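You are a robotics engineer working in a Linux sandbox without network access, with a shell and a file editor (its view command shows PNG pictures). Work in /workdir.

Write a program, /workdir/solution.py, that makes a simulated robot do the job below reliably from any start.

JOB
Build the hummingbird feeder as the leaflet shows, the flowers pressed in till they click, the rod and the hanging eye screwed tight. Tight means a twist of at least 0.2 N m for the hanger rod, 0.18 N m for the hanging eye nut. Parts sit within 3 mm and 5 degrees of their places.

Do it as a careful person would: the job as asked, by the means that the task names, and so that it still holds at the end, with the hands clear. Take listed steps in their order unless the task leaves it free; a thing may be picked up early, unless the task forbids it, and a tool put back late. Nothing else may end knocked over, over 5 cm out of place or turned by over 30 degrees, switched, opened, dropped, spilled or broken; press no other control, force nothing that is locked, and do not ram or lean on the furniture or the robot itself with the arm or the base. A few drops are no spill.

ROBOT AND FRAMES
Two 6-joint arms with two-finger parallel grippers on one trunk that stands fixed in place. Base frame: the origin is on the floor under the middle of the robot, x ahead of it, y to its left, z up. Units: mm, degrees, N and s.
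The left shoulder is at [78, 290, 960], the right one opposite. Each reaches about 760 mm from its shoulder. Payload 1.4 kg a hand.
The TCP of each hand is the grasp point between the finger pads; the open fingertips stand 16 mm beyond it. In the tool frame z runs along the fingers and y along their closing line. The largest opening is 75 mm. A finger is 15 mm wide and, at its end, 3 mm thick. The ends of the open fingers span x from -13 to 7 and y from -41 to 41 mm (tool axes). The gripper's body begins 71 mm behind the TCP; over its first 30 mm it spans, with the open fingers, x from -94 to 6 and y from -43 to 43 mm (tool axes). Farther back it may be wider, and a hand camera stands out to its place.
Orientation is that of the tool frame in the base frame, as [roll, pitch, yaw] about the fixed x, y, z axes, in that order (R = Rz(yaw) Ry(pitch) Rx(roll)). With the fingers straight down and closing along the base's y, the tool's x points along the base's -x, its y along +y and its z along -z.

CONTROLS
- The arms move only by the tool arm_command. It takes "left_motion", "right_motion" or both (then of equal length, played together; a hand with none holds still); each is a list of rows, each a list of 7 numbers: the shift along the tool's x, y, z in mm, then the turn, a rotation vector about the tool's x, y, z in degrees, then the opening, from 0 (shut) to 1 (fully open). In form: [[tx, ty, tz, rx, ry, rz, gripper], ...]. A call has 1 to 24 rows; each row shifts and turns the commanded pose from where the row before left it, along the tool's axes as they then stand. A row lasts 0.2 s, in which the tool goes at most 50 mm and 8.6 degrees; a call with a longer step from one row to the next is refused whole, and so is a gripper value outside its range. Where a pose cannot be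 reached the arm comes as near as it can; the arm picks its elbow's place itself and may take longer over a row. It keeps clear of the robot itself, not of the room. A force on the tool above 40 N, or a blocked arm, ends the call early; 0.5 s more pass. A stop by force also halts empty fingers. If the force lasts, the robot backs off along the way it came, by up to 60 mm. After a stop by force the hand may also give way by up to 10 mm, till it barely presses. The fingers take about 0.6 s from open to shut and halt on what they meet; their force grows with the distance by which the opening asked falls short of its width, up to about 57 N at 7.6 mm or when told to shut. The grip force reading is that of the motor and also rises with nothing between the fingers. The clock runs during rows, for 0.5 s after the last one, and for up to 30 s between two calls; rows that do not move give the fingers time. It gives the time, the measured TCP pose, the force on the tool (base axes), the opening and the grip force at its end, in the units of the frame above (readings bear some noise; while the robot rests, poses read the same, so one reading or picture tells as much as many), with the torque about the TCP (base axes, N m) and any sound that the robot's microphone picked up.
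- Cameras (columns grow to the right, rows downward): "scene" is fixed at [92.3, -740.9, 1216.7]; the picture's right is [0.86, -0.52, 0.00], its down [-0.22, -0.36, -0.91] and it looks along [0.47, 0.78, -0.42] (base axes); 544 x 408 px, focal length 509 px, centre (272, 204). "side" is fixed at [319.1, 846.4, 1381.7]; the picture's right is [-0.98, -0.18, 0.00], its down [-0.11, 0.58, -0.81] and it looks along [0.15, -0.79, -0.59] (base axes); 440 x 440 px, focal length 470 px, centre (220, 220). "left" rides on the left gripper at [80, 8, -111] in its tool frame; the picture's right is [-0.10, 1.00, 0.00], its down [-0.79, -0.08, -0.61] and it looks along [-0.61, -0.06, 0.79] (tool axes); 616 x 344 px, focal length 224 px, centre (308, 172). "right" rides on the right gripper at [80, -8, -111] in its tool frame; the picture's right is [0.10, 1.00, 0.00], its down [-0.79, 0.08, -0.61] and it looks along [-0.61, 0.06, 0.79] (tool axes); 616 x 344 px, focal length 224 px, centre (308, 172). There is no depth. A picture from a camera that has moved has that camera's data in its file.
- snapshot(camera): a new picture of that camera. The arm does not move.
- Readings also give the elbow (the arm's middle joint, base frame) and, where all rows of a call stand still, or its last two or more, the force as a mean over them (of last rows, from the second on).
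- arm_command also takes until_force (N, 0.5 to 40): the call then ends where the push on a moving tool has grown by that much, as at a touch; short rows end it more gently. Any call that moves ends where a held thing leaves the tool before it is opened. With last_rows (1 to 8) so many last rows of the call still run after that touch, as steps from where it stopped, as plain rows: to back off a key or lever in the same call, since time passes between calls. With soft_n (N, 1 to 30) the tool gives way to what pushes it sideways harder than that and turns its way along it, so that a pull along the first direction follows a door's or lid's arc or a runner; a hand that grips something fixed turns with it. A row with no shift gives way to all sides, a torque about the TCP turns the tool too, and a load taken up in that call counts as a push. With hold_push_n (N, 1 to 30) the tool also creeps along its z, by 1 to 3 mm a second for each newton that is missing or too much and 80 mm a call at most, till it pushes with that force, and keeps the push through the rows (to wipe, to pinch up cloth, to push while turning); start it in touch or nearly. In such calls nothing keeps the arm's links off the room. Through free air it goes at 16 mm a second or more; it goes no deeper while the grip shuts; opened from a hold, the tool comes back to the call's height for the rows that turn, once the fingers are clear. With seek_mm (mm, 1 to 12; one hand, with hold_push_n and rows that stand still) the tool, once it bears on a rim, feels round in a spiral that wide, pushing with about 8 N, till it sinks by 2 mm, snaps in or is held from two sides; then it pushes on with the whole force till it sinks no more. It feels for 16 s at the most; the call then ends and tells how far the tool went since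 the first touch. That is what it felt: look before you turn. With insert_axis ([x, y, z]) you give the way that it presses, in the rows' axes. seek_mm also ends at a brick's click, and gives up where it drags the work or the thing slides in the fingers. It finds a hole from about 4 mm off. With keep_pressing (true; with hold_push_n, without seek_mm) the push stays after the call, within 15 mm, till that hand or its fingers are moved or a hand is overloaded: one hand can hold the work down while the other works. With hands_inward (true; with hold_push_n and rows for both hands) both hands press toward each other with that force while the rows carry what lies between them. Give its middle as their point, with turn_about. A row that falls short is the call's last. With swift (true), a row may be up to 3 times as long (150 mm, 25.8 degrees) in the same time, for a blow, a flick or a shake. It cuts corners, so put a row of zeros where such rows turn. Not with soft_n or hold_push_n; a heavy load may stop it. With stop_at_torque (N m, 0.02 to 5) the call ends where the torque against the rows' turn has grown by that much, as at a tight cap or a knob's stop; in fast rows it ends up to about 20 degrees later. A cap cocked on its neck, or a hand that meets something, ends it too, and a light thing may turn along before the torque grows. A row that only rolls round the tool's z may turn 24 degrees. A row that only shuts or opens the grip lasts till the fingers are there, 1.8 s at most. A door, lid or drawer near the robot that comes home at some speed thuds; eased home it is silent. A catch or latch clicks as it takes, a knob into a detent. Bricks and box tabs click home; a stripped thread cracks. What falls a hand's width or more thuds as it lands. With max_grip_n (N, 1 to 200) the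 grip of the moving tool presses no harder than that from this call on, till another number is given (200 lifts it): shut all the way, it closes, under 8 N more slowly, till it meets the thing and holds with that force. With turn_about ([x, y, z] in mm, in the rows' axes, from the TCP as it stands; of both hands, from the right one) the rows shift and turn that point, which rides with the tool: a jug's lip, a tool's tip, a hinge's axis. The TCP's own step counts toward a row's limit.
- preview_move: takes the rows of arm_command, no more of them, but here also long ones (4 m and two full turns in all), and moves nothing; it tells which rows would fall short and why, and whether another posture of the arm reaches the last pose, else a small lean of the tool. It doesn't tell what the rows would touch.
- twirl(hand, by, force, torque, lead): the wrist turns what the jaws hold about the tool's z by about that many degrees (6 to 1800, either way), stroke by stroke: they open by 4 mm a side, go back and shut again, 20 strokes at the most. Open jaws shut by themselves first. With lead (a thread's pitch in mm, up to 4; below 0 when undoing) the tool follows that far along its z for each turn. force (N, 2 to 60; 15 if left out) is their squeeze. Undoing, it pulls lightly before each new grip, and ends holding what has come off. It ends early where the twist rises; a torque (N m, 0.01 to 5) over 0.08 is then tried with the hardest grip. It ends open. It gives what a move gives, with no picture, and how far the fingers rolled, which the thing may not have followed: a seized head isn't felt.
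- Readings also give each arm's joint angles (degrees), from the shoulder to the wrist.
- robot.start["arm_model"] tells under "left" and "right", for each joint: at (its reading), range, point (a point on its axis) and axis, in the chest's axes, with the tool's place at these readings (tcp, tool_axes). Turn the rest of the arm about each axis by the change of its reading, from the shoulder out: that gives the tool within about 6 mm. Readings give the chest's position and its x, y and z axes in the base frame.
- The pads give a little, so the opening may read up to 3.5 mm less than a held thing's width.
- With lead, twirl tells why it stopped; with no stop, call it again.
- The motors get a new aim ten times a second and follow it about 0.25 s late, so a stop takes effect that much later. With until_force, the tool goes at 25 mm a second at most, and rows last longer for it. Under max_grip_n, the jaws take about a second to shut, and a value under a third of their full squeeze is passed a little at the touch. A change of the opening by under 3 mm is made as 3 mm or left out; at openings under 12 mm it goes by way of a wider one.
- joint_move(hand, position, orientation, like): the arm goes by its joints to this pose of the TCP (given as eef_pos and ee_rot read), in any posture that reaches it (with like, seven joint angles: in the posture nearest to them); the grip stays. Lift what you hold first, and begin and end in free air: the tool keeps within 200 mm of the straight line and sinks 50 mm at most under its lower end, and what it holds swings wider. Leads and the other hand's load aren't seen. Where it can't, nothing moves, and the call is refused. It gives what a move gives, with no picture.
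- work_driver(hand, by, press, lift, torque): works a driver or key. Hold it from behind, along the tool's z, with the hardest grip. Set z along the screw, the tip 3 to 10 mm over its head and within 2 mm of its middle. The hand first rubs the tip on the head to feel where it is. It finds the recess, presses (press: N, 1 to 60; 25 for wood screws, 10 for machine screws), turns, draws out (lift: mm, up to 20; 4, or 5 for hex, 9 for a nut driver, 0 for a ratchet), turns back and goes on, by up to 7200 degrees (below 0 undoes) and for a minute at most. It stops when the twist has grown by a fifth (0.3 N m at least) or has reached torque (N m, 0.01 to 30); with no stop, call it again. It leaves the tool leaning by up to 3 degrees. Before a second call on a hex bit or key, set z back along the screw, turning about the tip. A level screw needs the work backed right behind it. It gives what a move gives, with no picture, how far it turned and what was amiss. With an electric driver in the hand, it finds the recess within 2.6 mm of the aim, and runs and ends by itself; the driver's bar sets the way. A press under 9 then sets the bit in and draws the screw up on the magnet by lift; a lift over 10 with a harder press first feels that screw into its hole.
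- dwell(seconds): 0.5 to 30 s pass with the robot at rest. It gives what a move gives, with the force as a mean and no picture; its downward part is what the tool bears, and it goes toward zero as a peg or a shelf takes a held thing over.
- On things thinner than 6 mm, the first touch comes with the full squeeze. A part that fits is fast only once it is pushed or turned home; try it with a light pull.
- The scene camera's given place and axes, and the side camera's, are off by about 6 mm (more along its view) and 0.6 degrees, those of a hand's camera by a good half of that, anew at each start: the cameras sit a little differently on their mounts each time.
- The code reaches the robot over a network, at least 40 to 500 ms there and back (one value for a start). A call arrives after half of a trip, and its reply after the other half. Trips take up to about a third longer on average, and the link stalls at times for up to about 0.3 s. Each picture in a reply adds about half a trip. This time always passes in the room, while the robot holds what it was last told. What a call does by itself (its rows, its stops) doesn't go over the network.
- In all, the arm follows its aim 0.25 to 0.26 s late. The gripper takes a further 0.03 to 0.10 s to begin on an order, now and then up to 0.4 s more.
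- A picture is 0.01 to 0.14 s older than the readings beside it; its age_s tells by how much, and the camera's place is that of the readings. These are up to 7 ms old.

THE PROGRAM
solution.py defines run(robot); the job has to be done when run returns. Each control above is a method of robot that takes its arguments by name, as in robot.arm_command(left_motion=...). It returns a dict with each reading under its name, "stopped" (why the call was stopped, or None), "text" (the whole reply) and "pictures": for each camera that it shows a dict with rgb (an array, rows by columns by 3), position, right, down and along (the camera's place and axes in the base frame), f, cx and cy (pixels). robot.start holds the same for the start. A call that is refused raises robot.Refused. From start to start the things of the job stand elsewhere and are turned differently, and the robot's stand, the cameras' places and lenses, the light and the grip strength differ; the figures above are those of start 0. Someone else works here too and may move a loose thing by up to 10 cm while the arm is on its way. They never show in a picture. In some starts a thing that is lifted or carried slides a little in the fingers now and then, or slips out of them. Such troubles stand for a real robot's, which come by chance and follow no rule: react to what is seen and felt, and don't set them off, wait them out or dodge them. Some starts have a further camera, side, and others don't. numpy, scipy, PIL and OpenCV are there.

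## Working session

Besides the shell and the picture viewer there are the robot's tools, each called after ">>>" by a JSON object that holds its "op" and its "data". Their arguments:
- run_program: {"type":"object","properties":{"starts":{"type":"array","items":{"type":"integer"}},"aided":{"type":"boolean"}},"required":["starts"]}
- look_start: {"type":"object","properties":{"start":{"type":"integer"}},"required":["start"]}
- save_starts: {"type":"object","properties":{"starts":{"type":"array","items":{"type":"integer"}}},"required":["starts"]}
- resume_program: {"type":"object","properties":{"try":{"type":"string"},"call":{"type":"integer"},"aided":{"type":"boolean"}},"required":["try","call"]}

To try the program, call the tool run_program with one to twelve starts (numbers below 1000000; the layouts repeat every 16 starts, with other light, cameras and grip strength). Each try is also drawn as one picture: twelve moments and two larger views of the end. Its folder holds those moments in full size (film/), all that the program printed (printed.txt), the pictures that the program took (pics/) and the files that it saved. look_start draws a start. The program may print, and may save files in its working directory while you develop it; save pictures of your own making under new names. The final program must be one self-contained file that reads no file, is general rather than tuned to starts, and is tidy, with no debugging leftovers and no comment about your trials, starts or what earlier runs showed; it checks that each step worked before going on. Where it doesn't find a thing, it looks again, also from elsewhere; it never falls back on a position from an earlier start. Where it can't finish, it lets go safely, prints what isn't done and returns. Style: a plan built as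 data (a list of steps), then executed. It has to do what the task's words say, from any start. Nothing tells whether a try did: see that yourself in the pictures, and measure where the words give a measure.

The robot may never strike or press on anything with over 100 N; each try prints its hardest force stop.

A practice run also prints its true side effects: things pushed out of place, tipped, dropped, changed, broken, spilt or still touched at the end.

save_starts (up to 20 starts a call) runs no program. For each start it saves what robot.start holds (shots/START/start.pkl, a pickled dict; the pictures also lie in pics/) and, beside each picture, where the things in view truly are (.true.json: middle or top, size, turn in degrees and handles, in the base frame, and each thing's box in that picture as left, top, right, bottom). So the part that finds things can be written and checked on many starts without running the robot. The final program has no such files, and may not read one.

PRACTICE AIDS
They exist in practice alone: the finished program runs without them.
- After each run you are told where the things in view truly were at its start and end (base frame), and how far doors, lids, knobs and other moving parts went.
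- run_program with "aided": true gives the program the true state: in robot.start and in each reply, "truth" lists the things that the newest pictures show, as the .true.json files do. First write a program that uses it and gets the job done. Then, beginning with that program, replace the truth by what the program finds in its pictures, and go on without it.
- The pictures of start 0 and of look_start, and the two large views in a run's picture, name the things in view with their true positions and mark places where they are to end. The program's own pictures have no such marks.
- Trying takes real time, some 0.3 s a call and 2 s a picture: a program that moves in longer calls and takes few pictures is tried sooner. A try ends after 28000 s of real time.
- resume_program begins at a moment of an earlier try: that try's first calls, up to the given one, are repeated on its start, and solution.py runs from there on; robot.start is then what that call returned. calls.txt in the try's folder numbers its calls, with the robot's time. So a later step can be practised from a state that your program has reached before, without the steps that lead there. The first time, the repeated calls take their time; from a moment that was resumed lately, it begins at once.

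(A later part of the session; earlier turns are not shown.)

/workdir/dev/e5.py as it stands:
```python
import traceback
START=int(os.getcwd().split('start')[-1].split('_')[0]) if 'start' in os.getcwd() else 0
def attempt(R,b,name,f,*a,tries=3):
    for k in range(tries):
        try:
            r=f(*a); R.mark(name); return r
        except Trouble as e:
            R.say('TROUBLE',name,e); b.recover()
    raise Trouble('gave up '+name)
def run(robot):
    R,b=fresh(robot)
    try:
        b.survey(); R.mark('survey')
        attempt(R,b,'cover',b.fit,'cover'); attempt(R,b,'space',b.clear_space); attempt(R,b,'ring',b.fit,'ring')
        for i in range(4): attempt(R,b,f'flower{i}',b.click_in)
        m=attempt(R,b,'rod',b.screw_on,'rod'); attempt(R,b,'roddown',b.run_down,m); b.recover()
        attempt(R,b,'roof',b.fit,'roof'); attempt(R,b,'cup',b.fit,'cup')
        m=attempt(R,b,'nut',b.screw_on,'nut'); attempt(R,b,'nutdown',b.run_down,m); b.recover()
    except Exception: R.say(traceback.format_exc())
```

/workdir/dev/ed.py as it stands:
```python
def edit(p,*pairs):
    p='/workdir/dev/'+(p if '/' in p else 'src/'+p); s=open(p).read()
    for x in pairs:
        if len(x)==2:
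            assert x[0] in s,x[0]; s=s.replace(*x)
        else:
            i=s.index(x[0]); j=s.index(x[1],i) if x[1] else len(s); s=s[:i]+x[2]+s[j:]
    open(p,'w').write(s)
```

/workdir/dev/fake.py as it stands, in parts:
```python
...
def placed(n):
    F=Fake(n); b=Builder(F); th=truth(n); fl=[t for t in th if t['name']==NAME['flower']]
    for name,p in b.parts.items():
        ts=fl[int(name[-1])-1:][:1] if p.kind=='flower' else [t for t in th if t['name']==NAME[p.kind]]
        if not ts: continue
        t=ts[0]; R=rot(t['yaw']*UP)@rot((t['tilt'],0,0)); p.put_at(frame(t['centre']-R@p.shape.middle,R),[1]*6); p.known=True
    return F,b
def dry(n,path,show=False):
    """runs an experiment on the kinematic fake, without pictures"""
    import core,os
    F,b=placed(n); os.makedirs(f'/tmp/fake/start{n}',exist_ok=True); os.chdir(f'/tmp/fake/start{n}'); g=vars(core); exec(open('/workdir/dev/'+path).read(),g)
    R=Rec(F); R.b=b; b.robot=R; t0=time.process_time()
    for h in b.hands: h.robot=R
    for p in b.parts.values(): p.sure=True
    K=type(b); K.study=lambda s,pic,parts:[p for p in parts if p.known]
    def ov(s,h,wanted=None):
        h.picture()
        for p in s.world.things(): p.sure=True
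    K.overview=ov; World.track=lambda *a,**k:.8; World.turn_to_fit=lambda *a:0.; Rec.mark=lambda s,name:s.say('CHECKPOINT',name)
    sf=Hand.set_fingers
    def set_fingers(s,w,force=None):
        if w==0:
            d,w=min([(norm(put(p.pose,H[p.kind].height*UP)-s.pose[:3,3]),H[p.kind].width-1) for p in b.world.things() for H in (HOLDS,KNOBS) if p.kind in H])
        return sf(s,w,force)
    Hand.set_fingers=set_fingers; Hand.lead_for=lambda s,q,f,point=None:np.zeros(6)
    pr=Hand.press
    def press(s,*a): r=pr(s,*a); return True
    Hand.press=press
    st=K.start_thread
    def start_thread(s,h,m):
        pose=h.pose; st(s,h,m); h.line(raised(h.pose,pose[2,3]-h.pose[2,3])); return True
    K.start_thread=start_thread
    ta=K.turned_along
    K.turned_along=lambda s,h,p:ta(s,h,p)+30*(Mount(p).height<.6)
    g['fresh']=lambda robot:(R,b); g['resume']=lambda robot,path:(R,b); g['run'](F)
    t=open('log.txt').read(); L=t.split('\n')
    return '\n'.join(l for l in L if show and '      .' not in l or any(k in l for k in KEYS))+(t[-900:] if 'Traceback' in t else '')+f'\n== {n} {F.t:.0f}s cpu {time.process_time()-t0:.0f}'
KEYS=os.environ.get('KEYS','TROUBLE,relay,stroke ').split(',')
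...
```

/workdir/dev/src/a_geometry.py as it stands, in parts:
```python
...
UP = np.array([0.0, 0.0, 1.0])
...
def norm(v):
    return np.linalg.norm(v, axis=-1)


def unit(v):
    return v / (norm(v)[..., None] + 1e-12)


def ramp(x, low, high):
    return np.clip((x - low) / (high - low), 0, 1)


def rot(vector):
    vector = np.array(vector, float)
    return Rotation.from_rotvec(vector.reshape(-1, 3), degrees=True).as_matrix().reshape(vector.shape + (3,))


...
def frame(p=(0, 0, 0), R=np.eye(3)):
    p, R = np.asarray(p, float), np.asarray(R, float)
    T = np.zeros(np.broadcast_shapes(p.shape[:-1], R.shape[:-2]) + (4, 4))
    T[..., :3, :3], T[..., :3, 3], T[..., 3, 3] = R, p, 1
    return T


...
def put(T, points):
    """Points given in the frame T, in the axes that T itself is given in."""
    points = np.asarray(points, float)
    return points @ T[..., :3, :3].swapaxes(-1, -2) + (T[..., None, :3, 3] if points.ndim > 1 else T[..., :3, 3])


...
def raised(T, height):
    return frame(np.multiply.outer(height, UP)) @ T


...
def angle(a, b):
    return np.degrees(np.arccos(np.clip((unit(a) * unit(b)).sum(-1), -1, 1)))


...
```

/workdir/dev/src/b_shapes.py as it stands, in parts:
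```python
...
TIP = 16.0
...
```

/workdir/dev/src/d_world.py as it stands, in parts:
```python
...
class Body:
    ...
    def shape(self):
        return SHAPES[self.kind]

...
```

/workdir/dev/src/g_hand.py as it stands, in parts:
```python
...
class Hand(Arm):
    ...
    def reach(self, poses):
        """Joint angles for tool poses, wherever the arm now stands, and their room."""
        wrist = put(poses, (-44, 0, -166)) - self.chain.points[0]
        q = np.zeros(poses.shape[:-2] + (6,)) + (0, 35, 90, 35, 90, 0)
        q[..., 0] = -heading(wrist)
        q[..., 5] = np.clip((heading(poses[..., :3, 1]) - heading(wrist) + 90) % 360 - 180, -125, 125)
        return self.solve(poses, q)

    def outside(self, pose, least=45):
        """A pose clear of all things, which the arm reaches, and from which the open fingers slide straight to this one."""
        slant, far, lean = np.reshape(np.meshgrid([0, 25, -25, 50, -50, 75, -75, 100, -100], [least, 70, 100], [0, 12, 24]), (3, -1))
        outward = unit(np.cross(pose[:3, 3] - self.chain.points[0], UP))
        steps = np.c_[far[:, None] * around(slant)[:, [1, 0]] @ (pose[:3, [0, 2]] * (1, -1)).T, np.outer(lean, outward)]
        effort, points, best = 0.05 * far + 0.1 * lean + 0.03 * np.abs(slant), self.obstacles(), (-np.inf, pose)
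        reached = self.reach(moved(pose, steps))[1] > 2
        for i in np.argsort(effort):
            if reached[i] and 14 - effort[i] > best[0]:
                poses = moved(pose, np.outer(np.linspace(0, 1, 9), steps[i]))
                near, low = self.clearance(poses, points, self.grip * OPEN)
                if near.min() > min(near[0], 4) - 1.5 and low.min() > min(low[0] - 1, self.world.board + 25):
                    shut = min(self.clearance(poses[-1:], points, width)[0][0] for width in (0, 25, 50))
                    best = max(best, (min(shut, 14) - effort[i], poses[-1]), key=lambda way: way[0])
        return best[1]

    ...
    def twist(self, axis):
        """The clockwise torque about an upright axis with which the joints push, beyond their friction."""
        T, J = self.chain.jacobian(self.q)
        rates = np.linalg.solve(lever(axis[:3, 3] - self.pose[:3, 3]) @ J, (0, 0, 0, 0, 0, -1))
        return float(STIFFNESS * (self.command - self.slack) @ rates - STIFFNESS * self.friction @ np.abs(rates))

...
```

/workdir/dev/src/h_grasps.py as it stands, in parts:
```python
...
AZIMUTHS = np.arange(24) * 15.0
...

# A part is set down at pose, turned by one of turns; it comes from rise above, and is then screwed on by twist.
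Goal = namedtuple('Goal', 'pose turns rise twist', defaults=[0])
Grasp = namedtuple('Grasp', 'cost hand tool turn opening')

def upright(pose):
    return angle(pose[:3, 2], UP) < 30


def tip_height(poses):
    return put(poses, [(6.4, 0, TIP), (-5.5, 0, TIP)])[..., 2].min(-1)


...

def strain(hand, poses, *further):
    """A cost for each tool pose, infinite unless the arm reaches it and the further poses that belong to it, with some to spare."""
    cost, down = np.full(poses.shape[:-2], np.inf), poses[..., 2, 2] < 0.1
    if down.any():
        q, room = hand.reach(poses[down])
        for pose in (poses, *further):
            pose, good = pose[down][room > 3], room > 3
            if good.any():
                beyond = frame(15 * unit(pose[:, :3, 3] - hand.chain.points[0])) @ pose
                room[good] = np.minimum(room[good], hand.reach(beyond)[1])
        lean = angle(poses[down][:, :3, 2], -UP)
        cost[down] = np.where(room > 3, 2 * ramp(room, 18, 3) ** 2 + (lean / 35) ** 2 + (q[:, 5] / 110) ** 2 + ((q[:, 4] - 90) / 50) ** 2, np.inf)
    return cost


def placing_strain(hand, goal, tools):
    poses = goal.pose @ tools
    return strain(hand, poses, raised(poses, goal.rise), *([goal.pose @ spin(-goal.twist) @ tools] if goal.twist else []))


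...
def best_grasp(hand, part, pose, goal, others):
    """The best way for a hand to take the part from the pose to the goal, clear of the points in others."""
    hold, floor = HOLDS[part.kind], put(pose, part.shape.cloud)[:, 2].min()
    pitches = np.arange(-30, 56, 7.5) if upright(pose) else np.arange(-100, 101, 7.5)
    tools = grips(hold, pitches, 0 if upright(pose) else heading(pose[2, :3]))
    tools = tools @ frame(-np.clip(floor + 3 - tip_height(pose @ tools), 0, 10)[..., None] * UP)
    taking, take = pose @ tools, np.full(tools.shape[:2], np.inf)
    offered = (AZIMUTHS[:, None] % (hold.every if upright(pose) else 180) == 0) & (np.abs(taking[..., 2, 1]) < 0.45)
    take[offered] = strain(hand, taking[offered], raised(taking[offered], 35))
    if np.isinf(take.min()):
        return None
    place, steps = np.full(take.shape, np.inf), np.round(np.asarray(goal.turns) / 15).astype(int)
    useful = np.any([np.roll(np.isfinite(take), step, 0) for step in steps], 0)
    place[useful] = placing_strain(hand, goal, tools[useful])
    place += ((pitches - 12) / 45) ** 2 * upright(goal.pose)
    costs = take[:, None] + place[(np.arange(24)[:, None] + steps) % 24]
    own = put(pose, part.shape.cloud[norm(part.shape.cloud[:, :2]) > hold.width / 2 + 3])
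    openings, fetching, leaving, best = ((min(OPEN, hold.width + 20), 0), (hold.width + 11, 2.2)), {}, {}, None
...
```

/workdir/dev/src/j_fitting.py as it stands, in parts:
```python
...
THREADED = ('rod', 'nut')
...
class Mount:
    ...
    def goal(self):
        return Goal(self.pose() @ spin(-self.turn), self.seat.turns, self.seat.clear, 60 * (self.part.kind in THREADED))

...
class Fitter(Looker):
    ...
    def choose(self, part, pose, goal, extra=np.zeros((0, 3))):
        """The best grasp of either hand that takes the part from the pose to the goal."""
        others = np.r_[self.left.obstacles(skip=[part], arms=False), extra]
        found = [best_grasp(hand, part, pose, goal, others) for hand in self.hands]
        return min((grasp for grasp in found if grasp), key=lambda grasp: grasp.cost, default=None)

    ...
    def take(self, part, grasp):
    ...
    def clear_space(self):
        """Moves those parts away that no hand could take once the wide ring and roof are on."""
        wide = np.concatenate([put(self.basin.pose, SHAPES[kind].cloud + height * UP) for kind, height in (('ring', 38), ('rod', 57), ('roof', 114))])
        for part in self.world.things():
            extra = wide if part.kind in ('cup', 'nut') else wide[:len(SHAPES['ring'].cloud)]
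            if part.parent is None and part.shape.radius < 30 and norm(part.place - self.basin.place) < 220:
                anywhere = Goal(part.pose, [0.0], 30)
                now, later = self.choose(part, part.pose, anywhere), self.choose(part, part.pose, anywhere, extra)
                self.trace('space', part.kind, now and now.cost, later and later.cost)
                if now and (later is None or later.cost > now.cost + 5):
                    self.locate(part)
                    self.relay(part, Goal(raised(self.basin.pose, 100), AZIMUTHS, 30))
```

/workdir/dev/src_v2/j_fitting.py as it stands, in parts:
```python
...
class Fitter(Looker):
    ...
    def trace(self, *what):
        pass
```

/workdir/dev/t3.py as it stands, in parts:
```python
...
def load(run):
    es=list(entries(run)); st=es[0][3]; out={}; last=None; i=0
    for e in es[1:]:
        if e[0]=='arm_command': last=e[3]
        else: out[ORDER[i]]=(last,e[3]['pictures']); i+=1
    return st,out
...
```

```bash
cd /workdir/dev; python3 - <<'E'
from ed import edit
edit('./fake.py',("R=rot(t['yaw']*UP)@rot((t['tilt'],0,0)); p.put_at","R=rot(t['yaw']*UP)@rot((t['tilt'],0,0))\n        for k,P in pickle.load(open('/workdir/dev/layouts.pkl','rb'))[n].items():\n            if k.split()[0]==p.kind!='nut' and norm(put(P,p.shape.middle)-t['centre'])<12 and abs(angle(P[:3,2],UP)-t['tilt'])<10: R=P[:3,:3]\n        p.put_at"),
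("(t[-900:] if 'Traceback' in t else '')","('\\n'+t[-500:] if 'Traceback' in t and 'gave up' not in t else '')"))
edit('h_grasps.py',("""    offered = (AZIMUTHS[:, None] % (hold.every if upright(pose) else 180) == 0) & (np.abs(taking[..., 2, 1]) < 0.45)
    take[offered] = strain(hand, taking[offered], raised(taking[offered], 35))
""","""    askew = AZIMUTHS[:, None] % (hold.every if upright(pose) else 180) > 0
    offered = ~(askew & (goal.firm or not upright(pose))) & (np.abs(taking[..., 2, 1]) < 0.45)
    take[offered] = strain(hand, taking[offered], raised(taking[offered], 35))
    take += 3 * askew
"""),
("""and is then screwed on by twist.
Goal = namedtuple('Goal', 'pose turns rise twist', defaults=[0])""","""and is then screwed on by twist.
# A firm goal needs the grip that the part offers.
Goal = namedtuple('Goal', 'pose turns rise twist firm', defaults=[0, False])"""))
edit('j_fitting.py',("60 * (self.part.kind in THREADED))","60 * (self.part.kind in THREADED), True)"),
("""                now, later = self.choose(part, part.pose, anywhere), self.choose(part, part.pose, anywhere, extra)
                self.trace('space', part.kind, now and now.cost, later and later.cost)
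""","""                now, later = self.choose(part, part.pose, anywhere), self.choose(part, part.pose, anywhere, extra)
                self.trace('space', part.kind, now and now.cost, later and later.cost, quiet=True)
"""))
E
cat > fk.sh <<'E'
#!/bin/bash
# fk.sh eN.py layouts... : compact dry runs
cd /workdir/dev; KEYS=${KEYS:-'TROUBLE,relay,stroke ,fetch nut,spare -'} python3 fake.py "$@" 2>&1 | grep -v "spare -[0-3]\.\|spare -0" | sed 's/np.float64//g; s/ before.*//; s/^\[[0-9 ]*\] *//' | cut -c1-130 | uniq | awk '{printf "%s; ", $0} /^==/{print ""}'
E
chmod +x fk.sh; time ./fk.sh e5.py 0 1 2 3 4 5 6 7 8 9 10 11 12 13 14 15
```

```text
TROUBLE rod the right arm does not reach; back (most recent call last):;   File "<string>", line 16, in run;   File "<string>", line 8, in attempt;   File "/workdir/dev/src/k_screwing.py", line 149, in recover;     hand.withdraw();     ~~~~~~~~~~~~~^^;   File "/workdir/dev/src/g_hand.py", line 222, in withdraw;     self.line(self.outside(self.pose));     ~~~~~~~~~^^^^^^^^^^^^^^^^^^^^^^^^^;   File "/workdir/dev/src/g_hand.py", line 119, in line;     raise Trouble('the %s arm does not reach' % self.side); core.Trouble: the right arm does not reach; ; == 0 278s cpu 17; 
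stroke left 0.0 97.5 -127.5; fetch nut [551.7, -203.7, 756.0] None; relay nut right 0.27 8.07 [361.6, 58.7, 757.2] False; fetch nut [358.9, 55.4, 754.5] ('left', (8.1), 65); stroke left 0.0 97.5 -127.5; == 1 782s cpu 36; 
relay rod right 0.37 1.64 [493.5, -58.0, 744.3] True; stroke left 7.5 97.5 -127.5; fetch nut [401.4, -233.3, 756.0] None; relay nut right 0.7 8.46 [417.2, 21.0, 757.1] False; fetch nut [413.7, 18.2, 754.2] ('left', (8.4), 65); stroke left 7.5 75.0 -105.0; == 2 800s cpu 46; 
relay flower right 8.75 1.29 [448.0, 272.5, 744.1] True; relay flower left 2.39 1.34 [355.0, 175.0, 734.4] True; stroke left 7.5 82.5 -142.5; fetch nut [358.8, -411.9, 756.0] ('right', (7.9), 65); stroke left 37.5 45.0 -105.0; == 3 818s cpu 44; 
stroke left 7.5 97.5 -127.5; fetch nut [522.4, -284.1, 747.0] ('right', (11.6), 88); stroke left 15.0 60.0 -97.5; move right [356.4, 31.0, 1101.9] 45.0 spare -28.23; TROUBLE nutdown there is no free way for the right arm; stroke left 15.0 60.0 -97.5; move right [356.4, 31.0, 1101.9] 45.0 spare -28.23; TROUBLE nutdown there is no free way for the right arm; stroke left 15.0 60.0 -97.5; move right [356.4, 31.0, 1101.9] 45.0 spare -28.23; TROUBLE nutdown there is no free way for the right arm; == 4 588s cpu 45; 
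stroke left 7.5 97.5 -127.5; fetch nut [547.6, -186.5, 756.0] None; TROUBLE nut no hand gets the nut to its seat; fetch nut [547.6, -186.5, 756.0] None; TROUBLE nut no hand gets the nut to its seat; fetch nut [547.6, -186.5, 756.0] None; TROUBLE nut no hand gets the nut to its seat; == 5 550s cpu 41; 
stroke left 37.5 37.5 -90.0; move left [520.1, 41.4, 910.9] 37.5 spare -4.05; fetch nut [422.2, -88.6, 756.0] ('right', (10.3), 80); stroke left 45.0 30.0 -82.5; == 6 845s cpu 27; 
relay cup left 1.98 0.38 [412.0, 393.8, 744.1] True; relay flower left 1.63 0.38 [412.0, 310.5, 744.1] True; TROUBLE flower1 no hand gets the flower to its seat; == 7 185s cpu 97; 
stroke left 7.5 97.5 -127.5; fetch nut [431.8, -275.6, 747.0] None; relay nut right 3.09 7.99 [422.5, 77.1, 757.1] False; fetch nut [419.6, 74.4, 754.2] ('left', (8.0), 58); stroke left 15.0 60.0 -97.5; == 8 790s cpu 59; 
stroke left 7.5 82.5 -142.5; fetch nut [581.1, -356.4, 756.0] None; TROUBLE nut no hand gets the nut to its seat; fetch nut [581.1, -356.4, 756.0] None; TROUBLE nut no hand gets the nut to its seat; fetch nut [581.1, -356.4, 756.0] None; TROUBLE nut no hand gets the nut to its seat; == 9 537s cpu 46; 
relay cup left 1.67 0.1 [451.0, 528.0, 744.1] True; stroke left 0.0 97.5 -127.5; fetch nut [569.0, -237.5, 747.0] None; relay nut right 0.86 8.59 [404.9, -31.5, 757.2] False; fetch nut [401.4, -34.1, 754.2] ('left', (8.5), 65); stroke left 7.5 82.5 -105.0; == 10 808s cpu 46; 
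relay rod right 0.89 2.63 [536.5, -55.0, 744.3] True; stroke left 7.5 97.5 -127.5; fetch nut [399.1, -240.7, 756.0] None; relay nut right 0.43 9.05 [448.8, -55.5, 757.1] False; fetch nut [445.1, -58.0, 754.1] ('left', (9.0), 65); stroke left 15.0 60.0 -90.0; == 11 810s cpu 46; 
relay nut left 1.09 5.57 [415.8, 460.8, 757.0] False; stroke left 7.5 97.5 -127.5; TROUBLE roof no hand gets the roof to its seat; == 12 497s cpu 29; 
stroke left 7.5 75.0 -127.5; fetch nut [453.3, -327.5, 756.0] None; relay nut right 1.96 10.47 [455.7, -235.5, 757.2] False; fetch nut [450.8, -236.7, 754.3] ('right', (10.5), 80); stroke left 37.5 45.0 -97.5; == 13 780s cpu 38; 
relay cup left 4.38 0.89 [448.0, 284.2, 744.1] True; stroke left 30.0 37.5 -112.5; fetch nut [449.7, -431.5, 747.0] None; relay nut right 2.0 8.78 [390.3, 195.3, 757.4] False; fetch nut [388.6, 192.6, 754.8] ('left', (8.7), 65); stroke left 45.0 30.0 -105.0; == 14 861s cpu 40; 
stroke left 7.5 105.0 -120.0; fetch nut [371.0, -87.8, 750.3] ('left', (13.1), 88); stroke left 30.0 67.5 -82.5; == 15 766s cpu 51; 
real	6m16.361s
user	11m25.483s
sys	0m24.248s
```

```bash
cd /workdir/dev; python3 - <<'E'
from ed import edit
edit('g_hand.py',("""                if near.min() > min(near[0], 4) - 1.5 and low.min() > min(low[0] - 1, self.world.board + 25):
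""","""                if near.min() > min(near[0], 4) - 1.5 and low.min() > min(low[0] - 1, self.world.board + 25) and self.reach(poses[1:])[1].min() > -2:
"""))
edit('h_grasps.py',("""def tip_height(poses):
    return put(poses, [(6.4, 0, TIP), (-5.5, 0, TIP)])[..., 2].min(-1)
""","""def tip_height(poses, opening=0.0):
    return put(poses, [(x, y, TIP) for x in (6.4, -5.5) for y in (opening / 2, -opening / 2)])[..., 2].min(-1)
"""),
("np.arange(-30, 56, 7.5)","np.arange(-30, 61, 7.5)"),
("tip_height(pose @ tools), 0, 10)","tip_height(pose @ tools, hold.width + 16), 0, 10)"),
("""    askew = AZIMUTHS[:, None] % (hold.every if upright(pose) else 180) > 0
    offered = ~(askew & (goal.firm or not upright(pose))) & (np.abs(taking[..., 2, 1]) < 0.45)
""","""    askew = AZIMUTHS[:, None] % (hold.every if upright(pose) else 180) > 0
    offered = ~(askew & goal.firm) & (np.abs(taking[..., 2, 1]) < (0.45 if upright(pose) else 0.3))
"""),
("def strain(","def placing_strain(",'''def strain(hand, poses, *further):
    """A cost for each tool pose, infinite unless the arm reaches it and the further poses that belong to it, with some to spare."""
    cost, down = np.full(poses.shape[:-2], np.inf), poses[..., 2, 2] < 0.1
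    if down.any():
        q, room = hand.reach(poses[down])
        tight = np.zeros(len(room))
        for pose in (poses, *further):
            pose, good = pose[down][room > 3], room > 3
            if good.any():
                near, far = hand.reach(frame(np.multiply.outer((7, 18), unit(pose[:, :3, 3] - hand.chain.points[0]))) @ pose)[1]
                room[good], tight[good] = np.minimum(room[good], near), np.maximum(tight[good], 2.0 * (far < 0))
        lean = angle(poses[down][:, :3, 2], -UP)
        cost[down] = np.where(room > 3, tight + 2 * ramp(room, 18, 3) ** 2 + (lean / 35) ** 2 + (q[:, 5] / 110) ** 2 + ((q[:, 4] - 90) / 50) ** 2, np.inf)
    return cost


'''))
E
KEYS='TROUBLE,relay,space ,fetch nut,spare -,fetch roof' ./fk.sh e5.py 0 5 7 9 12 4; grep -n "move right\|stroke \|released" /tmp/fake/start4/log.txt | tail -8
```

```text
. space cup 0.07 0.57; . space flower 0.09 0.09; . space flower 2.9 2.9; TROUBLE rod the right arm does not reach; back (most recent call last):;   File "<string>", line 16, in run;   File "<string>", line 8, in attempt;   File "/workdir/dev/src/k_screwing.py", line 149, in recover;     hand.withdraw();     ~~~~~~~~~~~~~^^;   File "/workdir/dev/src/g_hand.py", line 222, in withdraw;     self.line(self.outside(self.pose));     ~~~~~~~~~^^^^^^^^^^^^^^^^^^^^^^^^^;   File "/workdir/dev/src/g_hand.py", line 119, in line;     raise Trouble('the %s arm does not reach' % self.side); core.Trouble: the right arm does not reach; ; == 0 278s cpu 19; 
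. space cup 0.59 0.59; . space flower 0.19 3.73; . space flower 0.89 0.89; . space flower 0.11 0.11; . space flower 0.15 0.2; fetch roof [568.0, 470.0, 744.4] ('left', (1.9), 23); fetch nut [547.6, -186.5, 756.0] None; relay nut right 2.48 6.77 [470.5, -37.5, 757.2] False; fetch nut [467.2, -39.9, 754.4] ('left', (7.3), 65); move left [478.2, -7.7, 811.1] 25.97 spare -6.92; == 5 788s cpu 52; 
. space cup 4.07 None; relay cup left 3.35 0.38 [412.0, 393.8, 744.1] True; . space flower 0.1 1.74; . space flower 1.63 7.91; relay flower left 1.63 0.38 [412.0, 310.5, 744.1] True; . space flower 13.06 None; relay flower left 13.0 4.48 [370.7, 367.4, 747.1] False; . space flower 0.46 3.3; fetch roof [672.0, 272.1, 744.4] ('left', (3.6), 38); fetch nut [392.2, -376.8, 747.0] ('right', (6.5), 65); == 7 831s cpu 91; 
. space cup 0.38 2.2; . space flower 0.21 1.82; . space flower 0.14 0.14; . space flower 0.23 0.23; . space flower 3.95 3.95; fetch roof [706.0, 252.0, 744.4] ('left', (4.8), 45); move left [486.0, 74.1, 977.8] 22.53 spare -10.53; fetch nut [581.1, -356.4, 756.0] None; relay nut right 4.34 6.54 [413.8, -157.4, 757.2] False; fetch nut [408.7, -158.6, 754.2] ('right', (6.9), 65); == 9 778s cpu 50; 
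. space cup 2.67 2.93; . space flower 0.92 0.92; . space flower 0.17 1.85; . space flower 1.69 1.69; . space flower 0.15 0.15; . space nut 0.44 4.05; fetch roof [717.6, 426.0, 743.5] ('left', (7.4), 60); fetch nut [486.7, 65.8, 756.0] None; relay nut left 4.54 6.23 [454.7, 421.8, 757.0] False; move left [450.3, 428.0, 793.7] 17.93 spare -4.93; fetch nut [449.9, 421.8, 754.0] ('left', (6.6), 58); == 12 793s cpu 99; 
. space cup 2.88 2.88; . space flower 1.68 1.68; . space flower 0.09 0.09; . space flower 0.18 0.18; . space flower 0.07 0.6; fetch roof [660.0, 364.0, 744.4] ('left', (3.6), 38); fetch nut [522.4, -284.1, 747.0] ('right', (11.2), 88); move right [356.4, 31.0, 1101.9] 45.0 spare -28.25; TROUBLE nutdown there is no free way for the right arm; move right [356.4, 31.0, 1101.9] 45.0 spare -28.25; TROUBLE nutdown there is no free way for the right arm; move right [356.4, 31.0, 1101.9] 45.0 spare -28.25; TROUBLE nutdown there is no free way for the right arm; == 4 589s cpu 49; 
183:[372 559]       . move right [471.5, 162.9, 964.3] 87.76 spare 2.0
187:[393 582]     released 0.8 8.2 0.0 0.0 True
189:[393 582]     stroke left 15.0 60.0 -97.5
190:[393 582]     move right [356.4, 31.0, 1101.9] 45.0 spare -28.25
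192:[395 585]     stroke left 15.0 60.0 -97.5
193:[395 585]     move right [356.4, 31.0, 1101.9] 45.0 spare -28.25
195:[397 587]     stroke left 15.0 60.0 -97.5
196:[397 587]     move right [356.4, 31.0, 1101.9] 45.0 spare -28.25
```

```bash
cd /workdir/dev; ls -la . src; wc -l src/*.py e5.py devlib.py fake.py; cat mk.sh fk.sh
```

```text
.:
total 577012
drwxr-xr-x 4 agent agent      4096 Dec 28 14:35 .
drwxr-xr-x 7 agent agent      4096 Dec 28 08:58 ..
-rw-r--r-- 1 agent agent       846 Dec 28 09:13 an1.py
-rw-r--r-- 1 agent agent       700 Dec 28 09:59 an3.py
-rw-r--r-- 1 agent agent       753 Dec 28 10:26 an4.py
-rw-r--r-- 1 agent agent      1070 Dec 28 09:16 cal0.py
-rw-r--r-- 1 agent agent      5094 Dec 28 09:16 cal1.py
-rw-r--r-- 1 agent agent      7329 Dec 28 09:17 cal2.py
-rw-r--r-- 1 agent agent       717 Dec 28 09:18 cal3.py
-rw-r--r-- 1 agent agent      7629 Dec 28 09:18 cal3r.py
-rw-r--r-- 1 agent agent      1838 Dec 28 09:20 cal4.py
-rw-r--r-- 1 agent agent      1193 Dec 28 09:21 cal5.py
-rw-r--r-- 1 agent agent 196780860 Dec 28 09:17 cams.pkl
-rw-r--r-- 1 agent agent 196784743 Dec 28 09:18 cams2.pkl
-rw-r--r-- 1 agent agent 196784774 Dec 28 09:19 cams3.pkl
-rw-r--r-- 1 agent agent       311 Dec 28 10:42 core.py
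-rw-r--r-- 1 agent agent      2956 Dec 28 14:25 devlib.py
-rw-r--r-- 1 agent agent      2774 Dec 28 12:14 dv.py
-rw-r--r-- 1 agent agent      1620 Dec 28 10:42 e1.py
-rw-r--r-- 1 agent agent       492 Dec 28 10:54 e2.py
-rw-r--r-- 1 agent agent      2956 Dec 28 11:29 e3.py
-rw-r--r-- 1 agent agent      5996 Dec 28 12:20 e4.py
-rw-r--r-- 1 agent agent       916 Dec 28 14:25 e5.py
-rw-r--r-- 1 agent agent       309 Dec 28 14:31 ed.py
-rw-r--r-- 1 agent agent      4073 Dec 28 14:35 fake.py
-rw-r--r-- 1 agent agent      2864 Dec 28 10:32 fing.py
-rwxr-xr-x 1 agent agent       316 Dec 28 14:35 fk.sh
-rw-r--r-- 1 agent agent    239452 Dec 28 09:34 id.pkl
-rw-r--r-- 1 agent agent      1922 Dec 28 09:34 id1.py
-rw-r--r-- 1 agent agent      1375 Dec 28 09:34 id2.py
-rw-r--r-- 1 agent agent       903 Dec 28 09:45 id3.py
-rw-r--r-- 1 agent agent       975 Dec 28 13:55 jd.py
-rw-r--r-- 1 agent agent      2184 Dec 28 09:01 kin0.py
-rw-r--r-- 1 agent agent     28535 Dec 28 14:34 layouts.pkl
-rw-r--r-- 1 agent agent      5065 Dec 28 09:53 m1.py
-rwxr-xr-x 1 agent agent       150 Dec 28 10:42 mk.sh
-rw-r--r-- 1 agent agent       656 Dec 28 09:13 mos.py
-rw-r--r-- 1 agent agent       675 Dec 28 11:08 nutdata.py
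-rw-r--r-- 1 agent agent       681 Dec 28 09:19 show2.py
drwxr-xr-x 2 agent agent      4096 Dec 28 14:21 src
drwxr-xr-x 2 agent agent      4096 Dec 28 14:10 src_v2
-rw-r--r-- 1 agent agent      1606 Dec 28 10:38 t1.py
-rw-r--r-- 1 agent agent       954 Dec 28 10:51 t2.py
-rw-r--r-- 1 agent agent      1878 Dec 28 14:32 t3.py
-rw-r--r-- 1 agent agent      1761 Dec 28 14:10 t4.py
-rw-r--r-- 1 agent agent      5715 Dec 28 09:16 v0.py
-rw-r--r-- 1 agent agent      1130 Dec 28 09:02 x1.py
-rw-r--r-- 1 agent agent      2102 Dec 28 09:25 x2.py
-rw-r--r-- 1 agent agent      1000 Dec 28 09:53 x3.py
-rw-r--r-- 1 agent agent      1013 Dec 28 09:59 x4.py
-rw-r--r-- 1 agent agent      2028 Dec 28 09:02 xlib.py

src:
total 128
drwxr-xr-x 2 agent agent  4096 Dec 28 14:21 .
drwxr-xr-x 4 agent agent  4096 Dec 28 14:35 ..
-rw-r--r-- 1 agent agent  4855 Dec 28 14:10 a_geometry.py
-rw-r--r-- 1 agent agent  7611 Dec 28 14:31 b_shapes.py
-rw-r--r-- 1 agent agent  7927 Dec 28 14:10 c_pictures.py
-rw-r--r-- 1 agent agent 10944 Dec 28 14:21 d_world.py
-rw-r--r-- 1 agent agent  6215 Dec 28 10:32 e_arm.py
-rw-r--r-- 1 agent agent  7643 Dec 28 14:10 f_finding.py
-rw-r--r-- 1 agent agent 16817 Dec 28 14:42 g_hand.py
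-rw-r--r-- 1 agent agent  6155 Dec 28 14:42 h_grasps.py
-rw-r--r-- 1 agent agent 12473 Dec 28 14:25 i_looking.py
-rw-r--r-- 1 agent agent 15416 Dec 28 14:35 j_fitting.py
-rw-r--r-- 1 agent agent  8102 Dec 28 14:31 k_screwing.py
   149 src/a_geometry.py
   144 src/b_shapes.py
   154 src/c_pictures.py
   221 src/d_world.py
   128 src/e_arm.py
   143 src/f_finding.py
   294 src/g_hand.py
   105 src/h_grasps.py
   223 src/i_looking.py
   294 src/j_fitting.py
   159 src/k_screwing.py
    19 e5.py
    49 devlib.py
    65 fake.py
  2147 total
#!/bin/bash
cd /workdir/dev; cat src/[a-y]_*.py devlib.py $1 > ../solution.py; python3 -c "import ast;ast.parse(open('/workdir/solution.py').read())"
#!/bin/bash
# fk.sh eN.py layouts... : compact dry runs
cd /workdir/dev; KEYS=${KEYS:-'TROUBLE,relay,stroke ,fetch nut,spare -'} python3 fake.py "$@" 2>&1 | grep -v "spare -[0-3]\.\|spare -0" | sed 's/np.float64//g; s/ before.*//; s/^\[[0-9 ]*\] *//' | cut -c1-130 | uniq | awk '{printf "%s; ", $0} /^==/{print ""}'
```

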